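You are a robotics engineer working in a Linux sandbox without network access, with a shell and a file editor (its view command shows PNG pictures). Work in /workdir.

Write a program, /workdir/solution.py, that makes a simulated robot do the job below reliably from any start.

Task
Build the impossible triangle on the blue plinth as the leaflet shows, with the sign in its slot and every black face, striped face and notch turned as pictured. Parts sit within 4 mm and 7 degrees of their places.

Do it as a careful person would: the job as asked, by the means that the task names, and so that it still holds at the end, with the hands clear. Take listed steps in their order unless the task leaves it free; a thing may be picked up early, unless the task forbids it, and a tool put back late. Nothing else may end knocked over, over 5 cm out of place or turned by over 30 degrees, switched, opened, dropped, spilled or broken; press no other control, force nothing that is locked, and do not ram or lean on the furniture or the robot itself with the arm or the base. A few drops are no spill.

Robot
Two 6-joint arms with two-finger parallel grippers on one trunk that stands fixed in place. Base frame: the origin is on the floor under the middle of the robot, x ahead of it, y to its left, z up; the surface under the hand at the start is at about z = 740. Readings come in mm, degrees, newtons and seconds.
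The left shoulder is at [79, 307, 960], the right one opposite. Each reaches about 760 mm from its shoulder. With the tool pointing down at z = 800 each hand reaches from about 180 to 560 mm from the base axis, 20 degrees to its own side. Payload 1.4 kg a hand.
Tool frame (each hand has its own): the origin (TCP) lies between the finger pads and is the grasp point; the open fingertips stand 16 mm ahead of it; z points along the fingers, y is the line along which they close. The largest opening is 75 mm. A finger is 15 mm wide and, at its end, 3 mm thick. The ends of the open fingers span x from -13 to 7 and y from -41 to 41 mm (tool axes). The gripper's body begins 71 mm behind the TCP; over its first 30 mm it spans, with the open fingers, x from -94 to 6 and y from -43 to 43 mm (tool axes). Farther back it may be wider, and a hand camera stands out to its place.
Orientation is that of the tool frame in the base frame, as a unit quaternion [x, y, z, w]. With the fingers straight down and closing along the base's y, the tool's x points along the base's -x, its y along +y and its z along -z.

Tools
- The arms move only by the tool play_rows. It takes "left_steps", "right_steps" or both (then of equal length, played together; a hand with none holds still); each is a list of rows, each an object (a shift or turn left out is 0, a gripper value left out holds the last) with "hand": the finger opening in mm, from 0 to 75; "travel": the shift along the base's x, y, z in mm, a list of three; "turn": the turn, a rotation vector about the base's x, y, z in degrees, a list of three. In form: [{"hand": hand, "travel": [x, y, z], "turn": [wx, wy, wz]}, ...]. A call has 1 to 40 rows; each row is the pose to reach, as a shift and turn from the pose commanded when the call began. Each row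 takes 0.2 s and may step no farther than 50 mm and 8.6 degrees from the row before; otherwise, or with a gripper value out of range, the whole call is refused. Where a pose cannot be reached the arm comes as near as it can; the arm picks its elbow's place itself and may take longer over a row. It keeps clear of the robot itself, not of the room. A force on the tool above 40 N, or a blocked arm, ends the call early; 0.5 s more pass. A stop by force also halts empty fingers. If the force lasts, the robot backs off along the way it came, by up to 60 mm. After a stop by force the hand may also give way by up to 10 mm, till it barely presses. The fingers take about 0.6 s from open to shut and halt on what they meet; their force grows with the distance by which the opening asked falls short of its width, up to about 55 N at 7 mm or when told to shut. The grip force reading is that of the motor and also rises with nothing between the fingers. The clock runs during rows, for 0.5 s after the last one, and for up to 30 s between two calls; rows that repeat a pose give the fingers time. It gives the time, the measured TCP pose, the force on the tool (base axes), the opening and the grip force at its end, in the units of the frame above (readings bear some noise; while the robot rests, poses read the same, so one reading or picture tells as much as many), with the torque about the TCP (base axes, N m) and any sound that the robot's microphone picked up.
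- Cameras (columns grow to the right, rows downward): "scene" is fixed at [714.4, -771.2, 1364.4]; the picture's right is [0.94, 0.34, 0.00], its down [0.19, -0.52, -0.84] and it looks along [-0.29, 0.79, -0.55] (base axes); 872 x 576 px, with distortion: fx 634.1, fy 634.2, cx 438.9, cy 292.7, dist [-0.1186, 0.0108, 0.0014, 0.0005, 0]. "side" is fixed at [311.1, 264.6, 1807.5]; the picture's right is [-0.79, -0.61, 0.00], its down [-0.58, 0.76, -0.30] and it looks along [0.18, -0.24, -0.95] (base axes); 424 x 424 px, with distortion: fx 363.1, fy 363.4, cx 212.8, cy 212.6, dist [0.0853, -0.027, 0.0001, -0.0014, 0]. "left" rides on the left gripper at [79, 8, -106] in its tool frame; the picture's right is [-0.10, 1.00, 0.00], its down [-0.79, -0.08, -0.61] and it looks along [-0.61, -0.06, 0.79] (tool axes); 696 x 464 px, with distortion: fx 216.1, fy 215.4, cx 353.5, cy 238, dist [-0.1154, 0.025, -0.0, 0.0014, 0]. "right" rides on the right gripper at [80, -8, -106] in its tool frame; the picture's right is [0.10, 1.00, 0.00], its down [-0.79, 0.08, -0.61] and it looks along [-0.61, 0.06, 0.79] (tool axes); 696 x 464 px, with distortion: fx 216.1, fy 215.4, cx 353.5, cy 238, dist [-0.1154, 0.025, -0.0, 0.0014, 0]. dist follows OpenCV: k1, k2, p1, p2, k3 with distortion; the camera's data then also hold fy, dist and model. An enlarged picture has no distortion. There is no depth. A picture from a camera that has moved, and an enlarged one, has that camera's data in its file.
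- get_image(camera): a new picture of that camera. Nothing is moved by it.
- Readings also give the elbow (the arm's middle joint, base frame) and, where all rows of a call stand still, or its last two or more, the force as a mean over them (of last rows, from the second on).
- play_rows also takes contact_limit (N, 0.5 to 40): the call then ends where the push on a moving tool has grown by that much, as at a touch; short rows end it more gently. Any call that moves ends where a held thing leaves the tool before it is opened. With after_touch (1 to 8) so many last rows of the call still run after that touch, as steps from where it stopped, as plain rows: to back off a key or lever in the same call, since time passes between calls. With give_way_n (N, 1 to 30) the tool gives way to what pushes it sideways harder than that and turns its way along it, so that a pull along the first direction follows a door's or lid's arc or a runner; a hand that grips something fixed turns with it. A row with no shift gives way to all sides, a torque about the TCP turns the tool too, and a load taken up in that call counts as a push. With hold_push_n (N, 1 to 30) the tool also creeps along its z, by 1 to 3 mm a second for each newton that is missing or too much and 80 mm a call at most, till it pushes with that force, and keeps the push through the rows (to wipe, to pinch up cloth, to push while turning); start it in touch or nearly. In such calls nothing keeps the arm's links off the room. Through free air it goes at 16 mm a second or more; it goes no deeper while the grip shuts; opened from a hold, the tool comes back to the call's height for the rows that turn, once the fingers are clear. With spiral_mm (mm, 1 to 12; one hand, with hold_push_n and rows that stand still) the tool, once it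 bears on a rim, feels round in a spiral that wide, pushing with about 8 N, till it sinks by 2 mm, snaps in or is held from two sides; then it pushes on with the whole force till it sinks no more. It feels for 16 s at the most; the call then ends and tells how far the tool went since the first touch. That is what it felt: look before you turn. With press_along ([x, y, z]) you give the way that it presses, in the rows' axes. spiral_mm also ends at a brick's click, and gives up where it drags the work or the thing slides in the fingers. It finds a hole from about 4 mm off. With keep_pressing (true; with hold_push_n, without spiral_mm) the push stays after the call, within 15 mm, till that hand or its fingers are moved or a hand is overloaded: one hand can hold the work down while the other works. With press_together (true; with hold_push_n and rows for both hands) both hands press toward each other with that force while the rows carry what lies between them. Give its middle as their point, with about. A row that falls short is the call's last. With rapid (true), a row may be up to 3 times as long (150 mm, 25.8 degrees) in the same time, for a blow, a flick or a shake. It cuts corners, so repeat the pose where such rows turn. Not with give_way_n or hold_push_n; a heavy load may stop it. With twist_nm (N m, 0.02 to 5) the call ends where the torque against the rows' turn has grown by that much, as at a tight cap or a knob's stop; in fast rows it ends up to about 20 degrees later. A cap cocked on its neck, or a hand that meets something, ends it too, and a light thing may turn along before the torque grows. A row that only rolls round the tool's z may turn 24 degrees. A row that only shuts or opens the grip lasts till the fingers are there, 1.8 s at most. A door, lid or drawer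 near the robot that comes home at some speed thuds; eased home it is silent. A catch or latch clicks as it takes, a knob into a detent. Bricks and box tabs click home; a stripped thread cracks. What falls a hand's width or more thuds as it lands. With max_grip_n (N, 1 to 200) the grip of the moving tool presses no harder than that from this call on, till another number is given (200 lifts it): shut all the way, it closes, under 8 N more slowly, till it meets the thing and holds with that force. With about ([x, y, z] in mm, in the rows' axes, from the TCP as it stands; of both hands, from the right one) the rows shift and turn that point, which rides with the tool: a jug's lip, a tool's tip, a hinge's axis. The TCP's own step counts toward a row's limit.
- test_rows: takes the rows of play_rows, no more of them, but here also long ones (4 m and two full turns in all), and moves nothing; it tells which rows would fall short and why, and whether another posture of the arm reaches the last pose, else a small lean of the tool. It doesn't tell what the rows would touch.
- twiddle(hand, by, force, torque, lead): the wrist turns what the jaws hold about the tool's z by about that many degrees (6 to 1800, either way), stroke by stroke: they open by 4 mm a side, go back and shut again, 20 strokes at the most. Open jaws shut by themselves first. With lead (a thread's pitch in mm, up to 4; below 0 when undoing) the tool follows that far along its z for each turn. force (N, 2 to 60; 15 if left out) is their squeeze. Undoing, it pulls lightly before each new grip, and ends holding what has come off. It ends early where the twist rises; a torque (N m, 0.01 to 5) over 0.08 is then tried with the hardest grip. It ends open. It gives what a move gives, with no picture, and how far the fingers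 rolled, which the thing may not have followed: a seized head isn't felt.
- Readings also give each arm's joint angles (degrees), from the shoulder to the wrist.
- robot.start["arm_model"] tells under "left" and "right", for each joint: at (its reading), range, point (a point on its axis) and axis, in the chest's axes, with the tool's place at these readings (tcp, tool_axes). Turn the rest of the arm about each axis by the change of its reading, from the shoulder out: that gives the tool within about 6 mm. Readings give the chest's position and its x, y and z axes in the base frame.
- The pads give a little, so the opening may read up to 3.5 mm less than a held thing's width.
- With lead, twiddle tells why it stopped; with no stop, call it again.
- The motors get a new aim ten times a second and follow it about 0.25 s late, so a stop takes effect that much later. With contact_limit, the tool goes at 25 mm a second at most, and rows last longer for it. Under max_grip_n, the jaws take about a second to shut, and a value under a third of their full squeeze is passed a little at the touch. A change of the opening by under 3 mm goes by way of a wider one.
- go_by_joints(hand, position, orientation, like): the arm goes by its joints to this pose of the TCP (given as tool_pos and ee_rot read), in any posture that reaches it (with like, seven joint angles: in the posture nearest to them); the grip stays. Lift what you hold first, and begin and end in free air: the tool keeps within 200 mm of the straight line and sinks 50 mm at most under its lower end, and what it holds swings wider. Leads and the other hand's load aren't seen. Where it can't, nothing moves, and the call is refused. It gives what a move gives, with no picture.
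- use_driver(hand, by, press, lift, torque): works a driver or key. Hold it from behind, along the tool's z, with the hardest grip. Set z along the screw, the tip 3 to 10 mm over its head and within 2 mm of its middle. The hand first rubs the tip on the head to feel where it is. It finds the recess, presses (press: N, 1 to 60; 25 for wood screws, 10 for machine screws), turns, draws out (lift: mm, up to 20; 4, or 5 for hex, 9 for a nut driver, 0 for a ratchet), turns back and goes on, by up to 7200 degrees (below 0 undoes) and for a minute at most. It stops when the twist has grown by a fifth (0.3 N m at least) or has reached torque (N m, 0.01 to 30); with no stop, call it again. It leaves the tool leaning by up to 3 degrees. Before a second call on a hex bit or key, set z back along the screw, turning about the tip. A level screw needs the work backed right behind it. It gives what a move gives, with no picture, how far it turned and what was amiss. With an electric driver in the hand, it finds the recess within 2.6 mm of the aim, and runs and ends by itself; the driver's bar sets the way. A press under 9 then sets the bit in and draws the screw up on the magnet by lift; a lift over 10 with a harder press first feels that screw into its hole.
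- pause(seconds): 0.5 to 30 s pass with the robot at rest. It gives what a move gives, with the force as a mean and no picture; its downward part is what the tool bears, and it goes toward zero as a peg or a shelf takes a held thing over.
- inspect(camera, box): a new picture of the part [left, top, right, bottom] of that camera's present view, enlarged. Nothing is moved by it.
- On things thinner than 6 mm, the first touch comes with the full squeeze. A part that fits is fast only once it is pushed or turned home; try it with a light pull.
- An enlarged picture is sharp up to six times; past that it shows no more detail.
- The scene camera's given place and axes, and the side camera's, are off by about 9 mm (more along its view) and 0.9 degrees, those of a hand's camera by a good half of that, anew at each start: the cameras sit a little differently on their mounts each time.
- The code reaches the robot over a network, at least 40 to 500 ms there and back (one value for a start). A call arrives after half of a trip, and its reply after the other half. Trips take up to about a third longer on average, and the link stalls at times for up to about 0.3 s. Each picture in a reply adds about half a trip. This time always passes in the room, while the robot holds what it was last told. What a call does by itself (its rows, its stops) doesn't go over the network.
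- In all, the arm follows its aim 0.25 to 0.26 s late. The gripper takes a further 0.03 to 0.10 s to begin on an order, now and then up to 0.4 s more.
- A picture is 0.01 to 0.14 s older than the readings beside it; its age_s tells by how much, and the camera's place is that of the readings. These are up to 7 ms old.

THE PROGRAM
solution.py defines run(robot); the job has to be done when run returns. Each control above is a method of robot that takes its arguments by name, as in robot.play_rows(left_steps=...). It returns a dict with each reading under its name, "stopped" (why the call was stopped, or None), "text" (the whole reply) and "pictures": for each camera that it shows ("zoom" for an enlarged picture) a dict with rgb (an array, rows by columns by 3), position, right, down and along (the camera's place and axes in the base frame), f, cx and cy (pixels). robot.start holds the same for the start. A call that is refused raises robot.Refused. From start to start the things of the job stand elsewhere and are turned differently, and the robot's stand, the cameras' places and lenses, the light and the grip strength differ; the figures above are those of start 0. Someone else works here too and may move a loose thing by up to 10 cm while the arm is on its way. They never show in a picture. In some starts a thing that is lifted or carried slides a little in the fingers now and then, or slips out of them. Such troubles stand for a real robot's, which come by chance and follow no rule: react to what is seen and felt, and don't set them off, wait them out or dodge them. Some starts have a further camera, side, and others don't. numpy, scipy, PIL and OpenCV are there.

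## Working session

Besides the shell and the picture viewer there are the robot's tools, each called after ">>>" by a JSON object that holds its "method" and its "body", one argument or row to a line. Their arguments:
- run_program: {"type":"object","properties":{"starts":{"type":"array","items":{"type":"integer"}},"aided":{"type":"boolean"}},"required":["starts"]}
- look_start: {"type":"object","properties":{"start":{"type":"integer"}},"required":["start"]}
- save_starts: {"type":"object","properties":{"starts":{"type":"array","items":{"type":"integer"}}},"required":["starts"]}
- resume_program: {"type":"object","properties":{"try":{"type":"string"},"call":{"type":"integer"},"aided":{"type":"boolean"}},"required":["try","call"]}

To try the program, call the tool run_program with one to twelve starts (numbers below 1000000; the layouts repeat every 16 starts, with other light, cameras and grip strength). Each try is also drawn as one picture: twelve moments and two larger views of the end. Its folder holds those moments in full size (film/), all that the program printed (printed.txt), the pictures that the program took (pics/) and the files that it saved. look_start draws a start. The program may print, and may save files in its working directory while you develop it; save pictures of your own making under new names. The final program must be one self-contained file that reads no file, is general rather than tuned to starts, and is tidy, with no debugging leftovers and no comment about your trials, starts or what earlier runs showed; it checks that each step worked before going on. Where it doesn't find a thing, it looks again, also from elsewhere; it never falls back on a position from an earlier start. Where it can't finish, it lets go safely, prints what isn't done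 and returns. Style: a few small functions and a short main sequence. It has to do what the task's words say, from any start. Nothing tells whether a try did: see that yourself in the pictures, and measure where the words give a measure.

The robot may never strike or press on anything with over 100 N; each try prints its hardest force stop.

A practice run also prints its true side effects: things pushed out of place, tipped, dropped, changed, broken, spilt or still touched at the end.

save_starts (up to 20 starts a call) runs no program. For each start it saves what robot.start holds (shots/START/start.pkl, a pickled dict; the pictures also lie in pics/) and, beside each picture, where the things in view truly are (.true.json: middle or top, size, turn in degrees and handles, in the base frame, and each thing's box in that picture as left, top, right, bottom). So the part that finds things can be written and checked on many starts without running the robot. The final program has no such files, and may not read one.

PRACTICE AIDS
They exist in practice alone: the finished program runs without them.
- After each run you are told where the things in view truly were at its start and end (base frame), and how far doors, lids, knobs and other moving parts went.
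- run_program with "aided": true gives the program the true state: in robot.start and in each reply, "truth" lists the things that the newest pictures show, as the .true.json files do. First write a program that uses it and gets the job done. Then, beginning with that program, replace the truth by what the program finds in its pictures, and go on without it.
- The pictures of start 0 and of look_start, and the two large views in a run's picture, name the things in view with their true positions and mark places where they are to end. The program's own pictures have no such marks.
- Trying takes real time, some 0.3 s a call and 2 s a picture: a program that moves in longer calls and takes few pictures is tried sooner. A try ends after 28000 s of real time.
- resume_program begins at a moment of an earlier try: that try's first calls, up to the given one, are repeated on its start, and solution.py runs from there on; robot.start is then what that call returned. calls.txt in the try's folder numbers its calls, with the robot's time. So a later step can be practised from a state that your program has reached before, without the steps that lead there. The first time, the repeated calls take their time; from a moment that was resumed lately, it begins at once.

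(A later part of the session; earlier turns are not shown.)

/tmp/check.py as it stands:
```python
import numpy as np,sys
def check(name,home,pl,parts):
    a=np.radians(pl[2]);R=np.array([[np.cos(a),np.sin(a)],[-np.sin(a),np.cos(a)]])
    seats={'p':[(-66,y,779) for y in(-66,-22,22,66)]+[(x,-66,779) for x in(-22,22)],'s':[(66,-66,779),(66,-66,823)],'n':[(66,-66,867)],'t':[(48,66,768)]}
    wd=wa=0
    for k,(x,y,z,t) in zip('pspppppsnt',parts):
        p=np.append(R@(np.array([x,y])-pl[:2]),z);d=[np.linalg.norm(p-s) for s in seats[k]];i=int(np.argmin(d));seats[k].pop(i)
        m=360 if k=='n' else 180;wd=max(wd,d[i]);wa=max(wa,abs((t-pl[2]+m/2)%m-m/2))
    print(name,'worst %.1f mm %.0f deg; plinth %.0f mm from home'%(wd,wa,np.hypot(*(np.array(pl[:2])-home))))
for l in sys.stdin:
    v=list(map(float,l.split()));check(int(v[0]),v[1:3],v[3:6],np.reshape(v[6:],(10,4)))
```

View /workdir/runs/051_start9035/film.png

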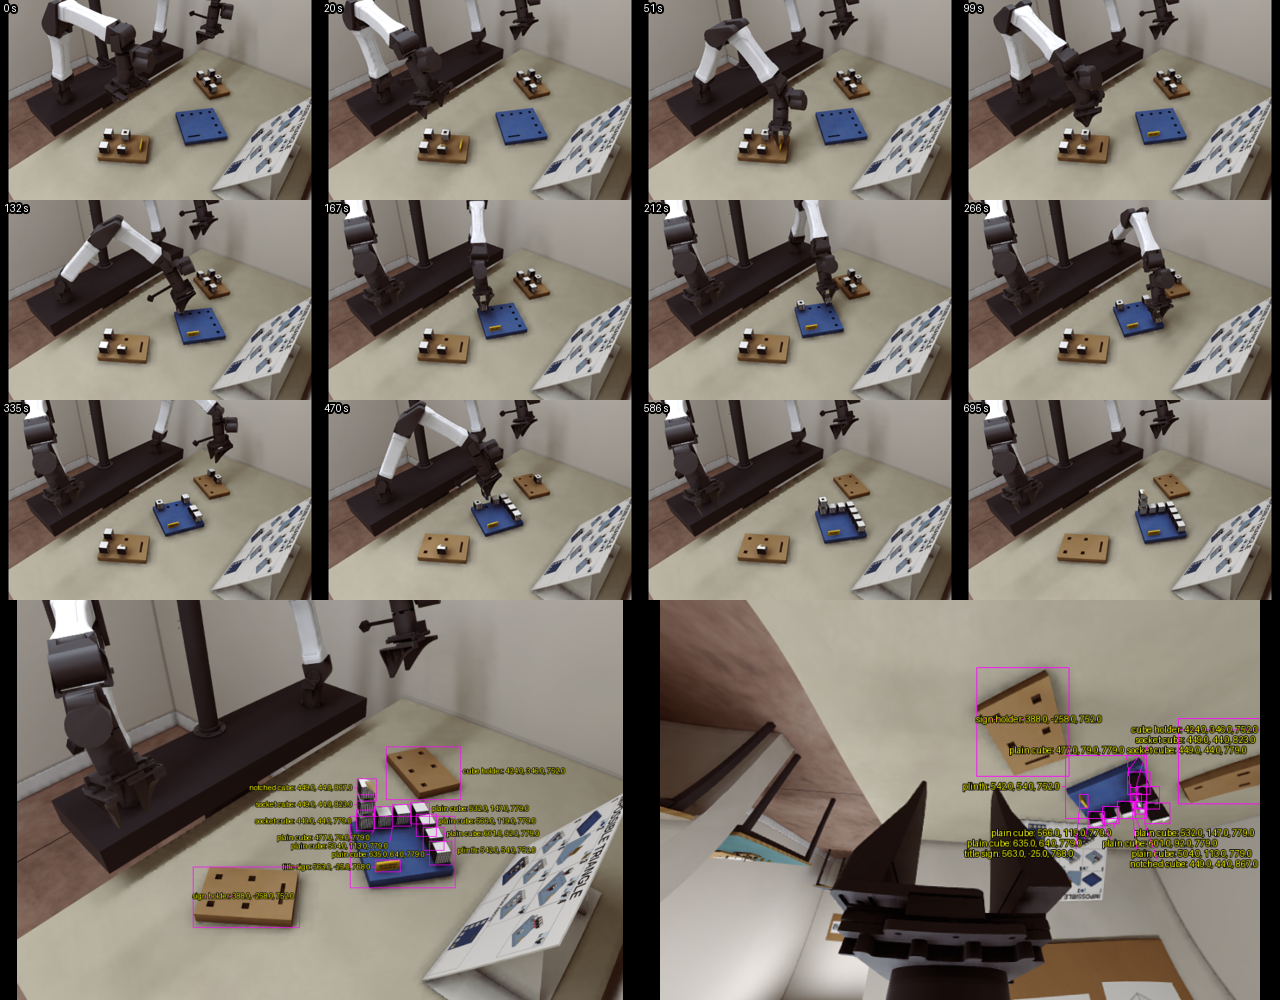

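>>> {"method": "run_program", "body": {
  "starts": [9036,9037,9038,9039,9040,9041,9042,9043,9044,9045,9046,9047]
}}

```text
start 9036: the program ran to its end; ended at 734 s after 390 calls; force stops 0; side effects: none; picture: runs/052_start9036/film.png
truly, at the start (base frame, mm): plinth middle [520.0, 9.0, 752.0], turned -125.0 degrees; plain cube middle [528.0, 287.0, 779.0], turned -60.0 degrees; socket cube middle [431.0, -292.0, 779.0], turned 20.0 degrees; plain cube middle [493.0, 347.0, 779.0], turned 30.0 degrees; plain cube middle [365.0, -316.0, 779.0], turned -70.0 degrees; plain cube middle [589.0, 322.0, 779.0], turned 30.0 degrees; plain cube middle [388.0, -382.0, 779.0], turned -70.0 degrees; plain cube middle [647.0, 356.0, 779.0], turned -60.0 degrees; socket cube middle [554.0, 382.0, 779.0], turned -60.0 degrees; notched cube middle [454.0, -358.0, 779.0], turned -70.0 degrees; title sign middle [505.0, -303.0, 768.0], turned -70.0 degrees; sign holder middle [440.0, -326.0, 752.0], turned -70.0 degrees; cube holder middle [569.0, 351.0, 752.0], turned -60.0 degrees
truly, at the end (base frame, mm): plinth middle [510.0, 15.0, 752.0], turned -125.0 degrees; plain cube middle [530.0, 82.0, 779.0], turned -126.0 degrees; socket cube middle [418.0, 0.0, 779.0], turned 54.0 degrees; plain cube middle [494.0, 107.0, 779.0], turned 55.0 degrees; plain cube middle [443.0, 35.0, 779.0], turned 54.0 degrees; plain cube middle [602.0, 31.0, 779.0], turned 54.0 degrees; plain cube middle [469.0, 71.0, 779.0], turned 53.0 degrees; plain cube middle [566.0, 56.0, 779.0], turned -126.0 degrees; socket cube middle [418.0, 0.0, 823.0], turned -126.0 degrees; notched cube middle [417.0, -1.0, 867.0], turned -126.0 degrees; title sign middle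 [536.0, -62.0, 768.0], turned 55.0 degrees; sign holder middle [440.0, -326.0, 752.0], turned -70.0 degrees; cube holder middle [568.0, 351.0, 752.0], turned -60.0 degrees
The triangle is built.

start 9037: the program ran to its end; ended at 895 s after 457 calls; force stops 0; side effects: none; picture: runs/052_start9037/film.png
truly, at the start (base frame, mm): plinth middle [559.0, 19.0, 752.0], turned -139.0 degrees; plain cube middle [419.0, 246.0, 779.0], turned -60.0 degrees; socket cube middle [512.0, -197.0, 779.0], turned 26.0 degrees; plain cube middle [383.0, 306.0, 779.0], turned 30.0 degrees; plain cube middle [449.0, -229.0, 779.0], turned -64.0 degrees; plain cube middle [479.0, 281.0, 779.0], turned 30.0 degrees; plain cube middle [480.0, -291.0, 779.0], turned -64.0 degrees; plain cube middle [537.0, 315.0, 779.0], turned -60.0 degrees; socket cube middle [444.0, 341.0, 779.0], turned -60.0 degrees; notched cube middle [543.0, -260.0, 779.0], turned -64.0 degrees; title sign middle [587.0, -199.0, 768.0], turned -64.0 degrees; cube holder middle [460.0, 310.0, 752.0], turned -60.0 degrees
truly, at the end (base frame, mm): plinth middle [558.0, 21.0, 752.0], turned -139.0 degrees; plain cube middle [565.0, 114.0, 779.0], turned -139.0 degrees; socket cube middle [465.0, 28.0, 823.0], turned 40.0 degrees; plain cube middle [622.0, 47.0, 779.0], turned 39.0 degrees; plain cube middle [499.0, 57.0, 779.0], turned 39.0 degrees; plain cube middle [594.0, 80.0, 779.0], turned 40.0 degrees; plain cube middle [532.0, 85.0, 779.0], turned 40.0 degrees; plain cube middle [651.0, 13.0, 779.0], turned -140.0 degrees; socket cube middle [465.0, 28.0, 779.0], turned -139.0 degrees; notched cube middle [465.0, 28.0, 867.0], turned -140.0 degrees; title sign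 middle [564.0, -61.0, 768.0], turned 40.0 degrees; cube holder middle [459.0, 310.0, 752.0], turned -60.0 degrees; sign holder middle [516.0, -227.0, 752.0], turned -67.0 degrees
The triangle is built.

start 9038: the program ran to its end; ended at 626 s after 410 calls; force stops 0; side effects: none; picture: runs/052_start9038/film.png
truly, at the start (base frame, mm): plinth middle [565.0, 1.0, 752.0], turned -147.0 degrees; plain cube middle [485.0, 237.0, 779.0], turned -88.0 degrees; socket cube middle [441.0, -283.0, 779.0], turned -18.0 degrees; plain cube middle [483.0, 307.0, 779.0], turned 2.0 degrees; plain cube middle [375.0, -262.0, 779.0], turned -108.0 degrees; plain cube middle [555.0, 239.0, 779.0], turned 2.0 degrees; plain cube middle [353.0, -328.0, 779.0], turned -108.0 degrees; plain cube middle [622.0, 241.0, 779.0], turned -88.0 degrees; socket cube middle [553.0, 309.0, 779.0], turned -88.0 degrees; notched cube middle [420.0, -349.0, 779.0], turned -108.0 degrees; title sign middle [494.0, -336.0, 768.0], turned -108.0 degrees; sign holder middle [429.0, -316.0, 752.0], turned -108.0 degrees; cube holder middle [552.0, 274.0, 752.0], turned -88.0 degrees
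truly, at the end (base frame, mm): plinth middle [560.0, 3.0, 752.0], turned -148.0 degrees; plain cube middle [605.0, 57.0, 779.0], turned -148.0 degrees; socket cube middle [470.0, 24.0, 779.0], turned 32.0 degrees; plain cube middle [581.0, 94.0, 779.0], turned 32.0 degrees; plain cube middle [651.0, -18.0, 779.0], turned -147.0 degrees; plain cube middle [544.0, 70.0, 779.0], turned 32.0 degrees; plain cube middle [507.0, 47.0, 779.0], turned -149.0 degrees; plain cube middle [628.0, 19.0, 779.0], turned -148.0 degrees; socket cube middle [470.0, 24.0, 823.0], turned -149.0 degrees; notched cube middle [470.0, 24.0, 867.0], turned -149.0 degrees; title sign middle [555.0, -78.0, 768.0], turned -148.0 degrees; sign holder middle [428.0, -315.0, 752.0], turned -108.0 degrees; cube holder middle [550.0, 274.0, 752.0], turned -89.0 degrees
The triangle is built.

start 9039: the program ran to its end; ended at 722 s after 472 calls; force stops 0; side effects: none; picture: runs/052_start9039/film.png
truly, at the start (base frame, mm): plinth middle [509.0, 21.0, 752.0], turned -135.0 degrees; plain cube middle [456.0, 351.0, 779.0], turned -121.0 degrees; socket cube middle [479.0, -201.0, 779.0], turned 21.0 degrees; plain cube middle [492.0, 411.0, 779.0], turned -31.0 degrees; plain cube middle [413.0, -226.0, 779.0], turned -69.0 degrees; plain cube middle [516.0, 315.0, 779.0], turned -31.0 degrees; plain cube middle [438.0, -291.0, 779.0], turned -69.0 degrees; plain cube middle [573.0, 280.0, 779.0], turned -121.0 degrees; socket cube middle [552.0, 375.0, 779.0], turned -121.0 degrees; notched cube middle [503.0, -267.0, 779.0], turned -69.0 degrees; title sign middle [554.0, -210.0, 768.0], turned -69.0 degrees; sign holder middle [489.0, -235.0, 752.0],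 turned -69.0 degrees; cube holder middle [532.0, 346.0, 752.0], turned -121.0 degrees
truly, at the end (base frame, mm): plinth middle [504.0, 30.0, 752.0], turned -133.0 degrees; plain cube middle [501.0, 123.0, 779.0], turned -133.0 degrees; socket cube middle [411.0, 27.0, 779.0], turned 47.0 degrees; plain cube middle [597.0, 33.0, 779.0], turned -134.0 degrees; plain cube middle [441.0, 59.0, 779.0], turned 47.0 degrees; plain cube middle [533.0, 93.0, 779.0], turned -133.0 degrees; plain cube middle [471.0, 91.0, 779.0], turned 47.0 degrees; plain cube middle [565.0, 63.0, 779.0], turned -134.0 degrees; socket cube middle [411.0, 27.0, 823.0], turned -133.0 degrees; notched cube middle [411.0, 28.0, 867.0], turned -133.0 degrees; title sign middle [519.0, -50.0, 768.0], turned 46.0 degrees; sign holder middle [478.0, -239.0, 752.0], turned -71.0 degrees; cube holder middle [532.0, 346.0, 752.0], turned -121.0 degrees
The triangle is built.

start 9040: the program ran to its end; ended at 728 s after 473 calls; force stops 0; side effects: none; picture: runs/052_start9040/film.png
truly, at the start (base frame, mm): plinth middle [509.0, 24.0, 752.0], turned -131.0 degrees; plain cube middle [341.0, 303.0, 779.0], turned -113.0 degrees; socket cube middle [535.0, -272.0, 779.0], turned 18.0 degrees; plain cube middle [368.0, 367.0, 779.0], turned -23.0 degrees; plain cube middle [468.0, -294.0, 779.0], turned -72.0 degrees; plain cube middle [405.0, 275.0, 779.0], turned -23.0 degrees; plain cube middle [490.0, -360.0, 779.0], turned -72.0 degrees; plain cube middle [466.0, 249.0, 779.0], turned -113.0 degrees; socket cube middle [433.0, 339.0, 779.0], turned -113.0 degrees; notched cube middle [556.0, -339.0, 779.0], turned -72.0 degrees; title sign middle [610.0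, -286.0, 768.0], turned -72.0 degrees; cube holder middle [417.0, 308.0, 752.0], turned -113.0 degrees
truly, at the end (base frame, mm): plinth middle [508.0, 29.0, 752.0], turned -129.0 degrees; plain cube middle [498.0, 122.0, 779.0], turned -129.0 degrees; socket cube middle [415.0, 20.0, 823.0], turned 51.0 degrees; plain cube middle [532.0, 94.0, 779.0], turned -129.0 degrees; plain cube middle [443.0, 54.0, 779.0], turned 50.0 degrees; plain cube middle [566.0, 67.0, 779.0], turned -130.0 degrees; plain cube middle [470.0, 88.0, 779.0], turned 50.0 degrees; plain cube middle [601.0, 39.0, 779.0], turned -129.0 degrees; socket cube middle [415.0, 20.0, 779.0], turned -129.0 degrees; notched cube middle [415.0, 20.0, 867.0], turned -129.0 degrees; title sign middle [529.0, -50.0, 768.0], turned 51.0 degrees; cube holder middle [416.0, 308.0, 752.0], turned -113.0 degrees; sign holder middle [530.0, -307.0, 752.0], turned -78.0 degrees
The triangle is built.

start 9041: the program ran to its end; ended at 623 s after 407 calls; force stops 0; side effects: none; picture: runs/052_start9041/film.png
truly, at the start (base frame, mm): plinth middle [507.0, 53.0, 752.0], turned -161.0 degrees; plain cube middle [488.0, 218.0, 779.0], turned -89.0 degrees; socket cube middle [449.0, -190.0, 779.0], turned -1.0 degrees; plain cube middle [487.0, 288.0, 779.0], turned 1.0 degrees; plain cube middle [379.0, -188.0, 779.0], turned -91.0 degrees; plain cube middle [558.0, 219.0, 779.0], turned 1.0 degrees; plain cube middle [377.0, -258.0, 779.0], turned -91.0 degrees; plain cube middle [625.0, 220.0, 779.0], turned -89.0 degrees; socket cube middle [557.0, 289.0, 779.0], turned -89.0 degrees; notched cube middle [447.0, -260.0, 779.0], turned -91.0 degrees; title sign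 middle [515.0, -226.0, 768.0], turned -91.0 degrees; sign holder middle [446.0, -225.0, 752.0], turned -91.0 degrees; cube holder middle [556.0, 254.0, 752.0], turned -89.0 degrees
truly, at the end (base frame, mm): plinth middle [500.0, 52.0, 752.0], turned -162.0 degrees; plain cube middle [557.0, 93.0, 779.0], turned -163.0 degrees; socket cube middle [418.0, 95.0, 779.0], turned 18.0 degrees; plain cube middle [501.0, 121.0, 779.0], turned 17.0 degrees; plain cube middle [583.0, 8.0, 779.0], turned -162.0 degrees; plain cube middle [544.0, 135.0, 779.0], turned 18.0 degrees; plain cube middle [460.0, 108.0, 779.0], turned -163.0 degrees; plain cube middle [570.0, 50.0, 779.0], turned -163.0 degrees; socket cube middle [418.0, 95.0, 823.0], turned -162.0 degrees; notched cube middle [418.0, 95.0, 867.0], turned -162.0 degrees; title sign middle [474.0, -26.0, 768.0], turned -163.0 degrees; sign holder middle [446.0, -225.0, 752.0], turned -91.0 degrees; cube holder middle [554.0, 254.0, 752.0], turned -89.0 degrees
The triangle is built.

start 9042: the program ran to its end; ended at 653 s after 404 calls; force stops 0; side effects: none; picture: runs/052_start9042/film.png
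truly, at the start (base frame, mm): plinth middle [551.0, -6.0, 752.0], turned -135.0 degrees; plain cube middle [385.0, 185.0, 779.0], turned -55.0 degrees; socket cube middle [546.0, -268.0, 779.0], turned -26.0 degrees; plain cube middle [345.0, 242.0, 779.0], turned 35.0 degrees; plain cube middle [483.0, -237.0, 779.0], turned -116.0 degrees; plain cube middle [442.0, 225.0, 779.0], turned 35.0 degrees; plain cube middle [453.0, -300.0, 779.0], turned -116.0 degrees; plain cube middle [497.0, 264.0, 779.0], turned -55.0 degrees; socket cube middle [402.0, 282.0, 779.0], turned -55.0 degrees; notched cube middle [516.0, -331.0, 779.0], turned -116.0 degrees; title sign middle [591.0, -328.0, 768.0], turned -116.0 degrees; cube holder middle [421.0, 253.0, 752.0], turned -55.0 degrees; sign holder middle [529.0, -298.0, 752.0], turned -116.0 degrees
truly, at the end (base frame, mm): plinth middle [546.0, -12.0, 752.0], turned -133.0 degrees; plain cube middle [574.0, 52.0, 779.0], turned -133.0 degrees; socket cube middle [453.0, -15.0, 823.0], turned 47.0 degrees; plain cube middle [542.0, 82.0, 779.0], turned 47.0 degrees; plain cube middle [512.0, 49.0, 779.0], turned -133.0 degrees; plain cube middle [607.0, 22.0, 779.0], turned 47.0 degrees; plain cube middle [482.0, 17.0, 779.0], turned -133.0 degrees; plain cube middle [639.0, -8.0, 779.0], turned -133.0 degrees; socket cube middle [453.0, -15.0, 779.0], turned -133.0 degrees; notched cube middle [453.0, -16.0, 867.0], turned -133.0 degrees; title sign middle [561.0, -92.0, 768.0], turned -133.0 degrees; cube holder middle [420.0, 253.0, 752.0], turned -55.0 degrees; sign holder middle [529.0, -298.0, 752.0], turned -116.0 degrees
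The triangle is built.

start 9043: the program ran to its end; ended at 642 s after 442 calls; force stops 0; side effects: none; picture: runs/052_start9043/film.png
truly, at the start (base frame, mm): plinth middle [585.0, -2.0, 752.0], turned -134.0 degrees; plain cube middle [345.0, 193.0, 779.0], turned -66.0 degrees; socket cube middle [468.0, -287.0, 779.0], turned -26.0 degrees; plain cube middle [316.0, 257.0, 779.0], turned 24.0 degrees; plain cube middle [405.0, -256.0, 779.0], turned -116.0 degrees; plain cube middle [409.0, 221.0, 779.0], turned 24.0 degrees; plain cube middle [375.0, -319.0, 779.0], turned -116.0 degrees; plain cube middle [470.0, 248.0, 779.0], turned -66.0 degrees; socket cube middle [381.0, 285.0, 779.0], turned -66.0 degrees; notched cube middle [437.0, -350.0, 779.0], turned -116.0 degrees; title sign middle [513.0, -348.0, 768.0], turned -116.0 degrees; sign holder middle [451.0, -318.0, 752.0], turned -116.0 degrees; cube holder middle [393.0, 252.0, 752.0], turned -66.0 degrees
truly, at the end (base frame, mm): plinth middle [572.0, 11.0, 752.0], turned -131.0 degrees; plain cube middle [599.0, 75.0, 779.0], turned -132.0 degrees; socket cube middle [478.0, 5.0, 823.0], turned 48.0 degrees; plain cube middle [566.0, 104.0, 779.0], turned 47.0 degrees; plain cube middle [537.0, 71.0, 779.0], turned -133.0 degrees; plain cube middle [632.0, 45.0, 779.0], turned 48.0 degrees; plain cube middle [507.0, 38.0, 779.0], turned -132.0 degrees; plain cube middle [665.0, 16.0, 779.0], turned -132.0 degrees; socket cube middle [478.0, 5.0, 779.0], turned -132.0 degrees; notched cube middle [478.0, 4.0, 867.0], turned -132.0 degrees; title sign middle [590.0, -69.0, 768.0], turned -131.0 degrees; cube holder middle [392.0, 252.0, 752.0], turned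 -66.0 degrees; sign holder middle [450.0, -318.0, 752.0], turned -116.0 degrees
The triangle is built.

start 9044: the program ran to its end; ended at 730 s after 458 calls; force stops 0; side effects: none; picture: runs/052_start9044/film.png
truly, at the start (base frame, mm): plinth middle [535.0, 12.0, 752.0], turned -119.0 degrees; plain cube middle [395.0, 196.0, 779.0], turned -75.0 degrees; socket cube middle [509.0, -286.0, 779.0], turned -11.0 degrees; plain cube middle [377.0, 264.0, 779.0], turned 15.0 degrees; plain cube middle [440.0, -273.0, 779.0], turned -101.0 degrees; plain cube middle [462.0, 215.0, 779.0], turned 15.0 degrees; plain cube middle [427.0, -342.0, 779.0], turned -101.0 degrees; plain cube middle [527.0, 232.0, 779.0], turned -75.0 degrees; socket cube middle [444.0, 282.0, 779.0], turned -75.0 degrees; notched cube middle [496.0, -355.0, 779.0], turned -101.0 degrees; title sign middle [569.0, -333.0, 768.0], turned -101.0 degrees; cube holder middle [451.0, 248.0, 752.0], turned -75.0 degrees; sign holder middle [501.0, -320.0, 752.0], turned -101.0 degrees
truly, at the end (base frame, mm): plinth middle [529.0, 15.0, 752.0], turned -117.0 degrees; plain cube middle [500.0, 104.0, 779.0], turned -117.0 degrees; socket cube middle [441.0, -14.0, 823.0], turned 63.0 degrees; plain cube middle [539.0, 84.0, 779.0], turned 63.0 degrees; plain cube middle [480.0, 65.0, 779.0], turned -118.0 degrees; plain cube middle [617.0, 44.0, 779.0], turned 63.0 degrees; plain cube middle [460.0, 25.0, 779.0], turned -117.0 degrees; plain cube middle [578.0, 64.0, 779.0], turned -117.0 degrees; socket cube middle [440.0, -14.0, 779.0], turned -117.0 degrees; notched cube middle [441.0, -14.0, 867.0], turned -117.0 degrees; title sign middle [566.0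, -58.0, 768.0], turned -117.0 degrees; cube holder middle [451.0, 248.0, 752.0], turned -75.0 degrees; sign holder middle [503.0, -320.0, 752.0], turned -103.0 degrees
The triangle is built.

start 9045: the program ran to its end; ended at 765 s after 484 calls; force stops 0; side effects: none; picture: runs/052_start9045/film.png
truly, at the start (base frame, mm): plinth middle [542.0, 1.0, 752.0], turned -128.0 degrees; plain cube middle [479.0, 301.0, 779.0], turned -98.0 degrees; socket cube middle [387.0, -259.0, 779.0], turned 20.0 degrees; plain cube middle [489.0, 370.0, 779.0], turned -8.0 degrees; plain cube middle [321.0, -283.0, 779.0], turned -70.0 degrees; plain cube middle [548.0, 291.0, 779.0], turned -8.0 degrees; plain cube middle [344.0, -349.0, 779.0], turned -70.0 degrees; plain cube middle [614.0, 281.0, 779.0], turned -98.0 degrees; socket cube middle [558.0, 360.0, 779.0], turned -98.0 degrees; notched cube middle [410.0, -325.0, 779.0], turned -70.0 degrees; title sign middle [462.0, -270.0, 768.0], turned -70.0 degrees; sign holder middle [397.0, -293.0, 752.0], turned -70.0 degrees; cube holder middle [551.0, 326.0, 752.0], turned -98.0 degrees
truly, at the end (base frame, mm): plinth middle [542.0, 3.0, 752.0], turned -126.0 degrees; plain cube middle [598.0, 44.0, 779.0], turned -126.0 degrees; socket cube middle [450.0, -12.0, 779.0], turned 54.0 degrees; plain cube middle [562.0, 70.0, 779.0], turned -126.0 degrees; plain cube middle [501.0, 60.0, 779.0], turned 54.0 degrees; plain cube middle [527.0, 95.0, 779.0], turned 54.0 degrees; plain cube middle [475.0, 24.0, 779.0], turned 55.0 degrees; plain cube middle [633.0, 18.0, 779.0], turned -126.0 degrees; socket cube middle [449.0, -11.0, 823.0], turned -125.0 degrees; notched cube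 middle [449.0, -11.0, 867.0], turned -125.0 degrees; title sign middle [567.0, -75.0, 768.0], turned 54.0 degrees; sign holder middle [395.0, -294.0, 752.0], turned -71.0 degrees; cube holder middle [550.0, 326.0, 752.0], turned -98.0 degrees
Trouble: the right arm was stopped: stopped in row 10 (right hand): the held thing left the tool; the commanded pose is now the measured one
The triangle is built.

start 9046: the program ran to its end; ended at 719 s after 439 calls; force stops 0; side effects: none; picture: runs/052_start9046/film.png
truly, at the start (base frame, mm): plinth middle [522.0, -6.0, 752.0], turned -150.0 degrees; plain cube middle [402.0, 350.0, 779.0], turned -111.0 degrees; socket cube middle [503.0, -271.0, 779.0], turned 3.0 degrees; plain cube middle [427.0, 415.0, 779.0], turned -21.0 degrees; plain cube middle [434.0, -274.0, 779.0], turned -87.0 degrees; plain cube middle [467.0, 325.0, 779.0], turned -21.0 degrees; plain cube middle [437.0, -344.0, 779.0], turned -87.0 degrees; plain cube middle [530.0, 301.0, 779.0], turned -111.0 degrees; socket cube middle [492.0, 390.0, 779.0], turned -111.0 degrees; notched cube middle [507.0, -341.0, 779.0], turned -87.0 degrees; title sign middle [572.0, -303.0, 768.0], turned -87.0 degrees; cube holder middle [478.0, 358.0, 752.0], turned -111.0 degrees; sign holder middle [503.0, -306.0, 752.0], turned -87.0 degrees
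truly, at the end (base frame, mm): plinth middle [515.0, -5.0, 752.0], turned -149.0 degrees; plain cube middle [537.0, 85.0, 779.0], turned -149.0 degrees; socket cube middle [424.0, 17.0, 779.0], turned 31.0 degrees; plain cube middle [560.0, 48.0, 779.0], turned -149.0 degrees; plain cube middle [462.0, 39.0, 779.0], turned -149.0 degrees; plain cube middle [499.0, 62.0, 779.0], turned 31.0 degrees; plain cube middle [605.0, -27.0, 779.0], turned 32.0 degrees; plain cube middle [582.0, 10.0, 779.0], turned -149.0 degrees; socket cube middle [424.0, 16.0, 823.0], turned -149.0 degrees; notched cube middle [424.0, 16.0, 867.0], turned -149.0 degrees; title sign middle [508.0, -87.0, 768.0], turned 31.0 degrees; cube holder middle [477.0, 358.0, 752.0], turned -111.0 degrees; sign holder middle [494.0, -306.0, 752.0], turned -90.0 degrees
The triangle is built.

start 9047: the program ran to its end; ended at 837 s after 430 calls; force stops 0; side effects: none; picture: runs/052_start9047/film.png
truly, at the start (base frame, mm): plinth middle [548.0, 52.0, 752.0], turned -153.0 degrees; plain cube middle [418.0, 292.0, 779.0], turned -118.0 degrees; socket cube middle [389.0, -189.0, 779.0], turned 12.0 degrees; plain cube middle [451.0, 354.0, 779.0], turned -28.0 degrees; plain cube middle [321.0, -204.0, 779.0], turned -78.0 degrees; plain cube middle [480.0, 259.0, 779.0], turned -28.0 degrees; plain cube middle [336.0, -273.0, 779.0], turned -78.0 degrees; plain cube middle [539.0, 228.0, 779.0], turned -118.0 degrees; socket cube middle [512.0, 321.0, 779.0], turned -118.0 degrees; notched cube middle [404.0, -258.0, 779.0], turned -78.0 degrees; title sign middle [462.0, -209.0, 768.0], turned -78.0 degrees; sign holder middle [394.0, -224.0, 752.0],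 turned -78.0 degrees; cube holder middle [494.0, 291.0, 752.0], turned -118.0 degrees
truly, at the end (base frame, mm): plinth middle [544.0, 54.0, 752.0], turned -153.0 degrees; plain cube middle [573.0, 142.0, 779.0], turned -153.0 degrees; socket cube middle [456.0, 82.0, 823.0], turned 28.0 degrees; plain cube middle [593.0, 103.0, 779.0], turned -153.0 degrees; plain cube middle [534.0, 123.0, 779.0], turned 27.0 degrees; plain cube middle [633.0, 24.0, 779.0], turned -153.0 degrees; plain cube middle [495.0, 103.0, 779.0], turned 27.0 degrees; plain cube middle [613.0, 64.0, 779.0], turned -153.0 degrees; socket cube middle [456.0, 83.0, 779.0], turned -153.0 degrees; notched cube middle [456.0, 82.0, 867.0], turned -152.0 degrees; title sign middle [531.0, -27.0, 768.0], turned -154.0 degrees; sign holder middle [392.0, -221.0, 752.0], turned -78.0 degrees; cube holder middle [494.0, 291.0, 752.0], turned -118.0 degrees
The triangle is built.
```

```bash
cd /workdir && cat > /tmp/r052.txt <<'EOF'
9021 559 19 556 23 -137 558 116 779 -137 462 25 823 42 588 84 779 43 495 56 779 42 619 52 779 42 527 86 779 42 649 20 779 -138 462 25 779 -137 463 25 867 -138 566 -59 768 43
9036 520 9 510 15 -125 530 82 779 -126 418 0 779 54 494 107 779 55 443 35 779 54 602 31 779 54 469 71 779 53 566 56 779 -126 418 0 823 -126 417 -1 867 -126 536 -62 768 55
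9037 559 19 558 21 -139 565 114 779 -139 465 28 823 40 622 47 779 39 499 57 779 39 594 80 779 40 532 85 779 40 651 13 779 -140 465 28 779 -139 465 28 867 -140 564 -61 768 40
9038 565 1 560 3 -148 605 57 779 -148 470 24 779 32 581 94 779 32 651 -18 779 -147 544 70 779 32 507 47 779 -149 628 19 779 -148 470 24 823 -149 470 24 867 -149 555 -78 768 -148
9039 509 21 504 30 -133 501 123 779 -133 411 27 779 47 597 33 779 -134 441 59 779 47 533 93 779 -133 471 91 779 47 565 63 779 -134 411 27 823 -133 411 28 867 -133 519 -50 768 46
9040 509 24 508 29 -129 498 122 779 -129 415 20 823 51 532 94 779 -129 443 54 779 50 566 67 779 -130 470 88 779 50 601 39 779 -129 415 20 779 -129 415 20 867 -129 529 -50 768 51
9041 507 53 500 52 -162 557 93 779 -163 418 95 779 18 501 121 779 17 583 8 779 -162 544 135 779 18 460 108 779 -163 570 50 779 -163 418 95 823 -162 418 95 867 -162 474 -26 768 -163
9042 551 -6 546 -12 -133 574 52 779 -133 453 -15 823 47 542 82 779 47 512 49 779 -133 607 22 779 47 482 17 779 -133 639 -8 779 -133 453 -15 779 -133 453 -16 867 -133 561 -92 768 -133
9043 585 -2 572 11 -131 599 75 779 -132 478 5 823 48 566 104 779 47 537 71 779 -133 632 45 779 48 507 38 779 -132 665 16 779 -132 478 5 779 -132 478 4 867 -132 590 -69 768 -131
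9044 535 12 529 15 -117 500 104 779 -117 441 -14 823 63 539 84 779 63 480 65 779 -118 617 44 779 63 460 25 779 -117 578 64 779 -117 440 -14 779 -117 441 -14 867 -117 566 -58 768 -117
9045 542 1 542 3 -126 598 44 779 -126 450 -12 779 54 562 70 779 -126 501 60 779 54 527 95 779 54 475 24 779 55 633 18 779 -126 449 -11 823 -125 449 -11 867 -125 567 -75 768 54
9046 522 -6 515 -5 -149 537 85 779 -149 424 17 779 31 560 48 779 -149 462 39 779 -149 499 62 779 31 605 -27 779 32 582 10 779 -149 424 16 823 -149 424 16 867 -149 508 -87 768 31
9047 548 52 544 54 -153 573 142 779 -153 456 82 823 28 593 103 779 -153 534 123 779 27 633 24 779 -153 495 103 779 27 613 64 779 -153 456 83 779 -153 456 82 867 -152 531 -27 768 -154
EOF
python3 /tmp/check.py < /tmp/r052.txt; grep -n -i -E "left the tool|thud|stopped" runs/052_start9045/calls.txt | cut -c1-250 | head -5; head -3 runs/052_start9045/calls.txt | cut -c1-200; cat dev/sheet.py; cmp solution.py final_e.py && echo same
```

```text
9021 worst 1.4 mm 1 deg; plinth 5 mm from home
9036 worst 1.2 mm 2 deg; plinth 12 mm from home
9037 worst 1.5 mm 2 deg; plinth 2 mm from home
9038 worst 0.9 mm 1 deg; plinth 5 mm from home
9039 worst 1.3 mm 1 deg; plinth 10 mm from home
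9040 worst 0.8 mm 1 deg; plinth 5 mm from home
9041 worst 1.6 mm 1 deg; plinth 7 mm from home
9042 worst 1.2 mm 0 deg; plinth 8 mm from home
9043 worst 1.5 mm 2 deg; plinth 18 mm from home
9044 worst 0.8 mm 1 deg; plinth 7 mm from home
9045 worst 1.3 mm 1 deg; plinth 2 mm from home
9046 worst 1.6 mm 1 deg; plinth 7 mm from home
9047 worst 1.2 mm 1 deg; plinth 4 mm from home
1 3.5 s play_rows
2 7.3 s play_rows
3 7.4 s inspect
"""sheet.py RUN_startN cols size call..."""
import sys,glob,os,cv2,numpy as np
run='/workdir/runs/'+sys.argv[1];cols,S=int(sys.argv[2]),int(sys.argv[3])
num=lambda f:int(os.path.basename(f).split('_')[0])
files=sorted([f for f in glob.glob(run+'/pics/*.png') if num(f)>0],key=num)
calls=[int(l.split()[0]) for l in open(run+'/calls.txt') if l.split()[3]!='play_rows']
m=dict(zip(calls,files));ims=[]
for c in map(int,sys.argv[4:]):
    im=cv2.imread(m[c]);k=S/max(im.shape[:2]);im=cv2.resize(im,None,fx=k,fy=k,interpolation=cv2.INTER_AREA)
    t=np.zeros((S,S,3),'u1');t[:im.shape[0],:im.shape[1]]=im[:S,:S];cv2.putText(t,str(c),(3,15),0,.5,(0,0,255),2);ims.append(t)
ims+=[ims[0]*0]*(-len(ims)%cols)
cv2.imwrite('/workdir/view/a.png',np.vstack([np.hstack(ims[i:i+cols]) for i in range(0,len(ims),cols)]));print(len(files),len(calls))
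same
```

View /workdir/runs/052_start9045/film.png

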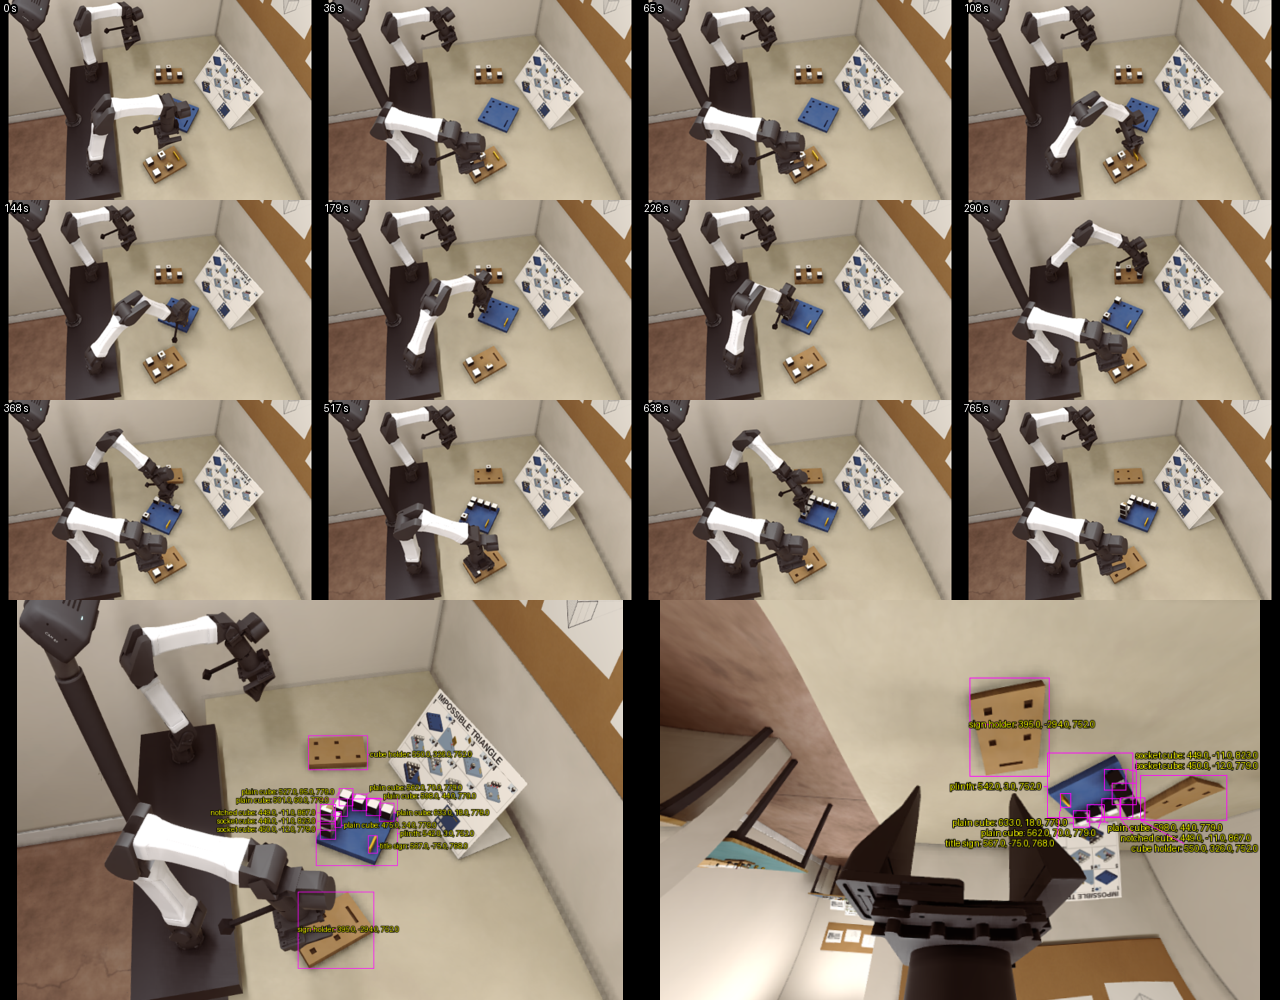

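```bash
cd /workdir && calls=$(awk '$4!="play_rows" && $2>25 && $2<135 {print $1}' runs/052_start9045/calls.txt | head -40); python3 dev/sheet.py 052_start9045 8 170 $calls
```

```text
271 271
```

View /workdir/view/a.png

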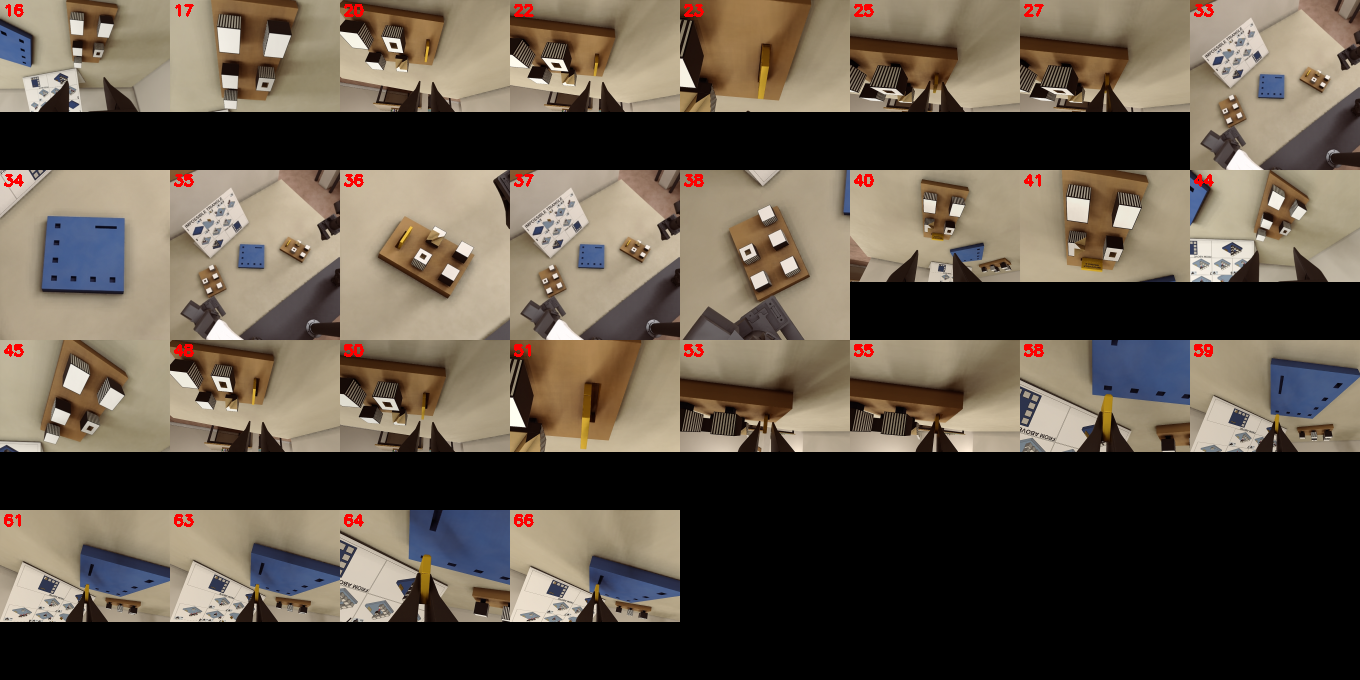

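```bash
cd /workdir && cmp solution.py final_e.py && python3 -m py_compile solution.py && grep -c -E "DBG|open\(|pickle|truth" solution.py; grep -n -E "^(import|from) |print\(" solution.py
```

```text
0
2:import collections
3:import contextlib
4:import functools
5:import itertools
7:import cv2
8:import numpy as np
9:from numpy.linalg import inv, norm
10:from scipy.optimize import linear_sum_assignment
11:from scipy.spatial import ConvexHull
12:from scipy.spatial.transform import Rotation
1384:        print("Trouble:", trouble)
1405:    print("Not done: " + ", ".join(STEPS[step].kind.name for step in todo) if todo else "The triangle is built.")
```

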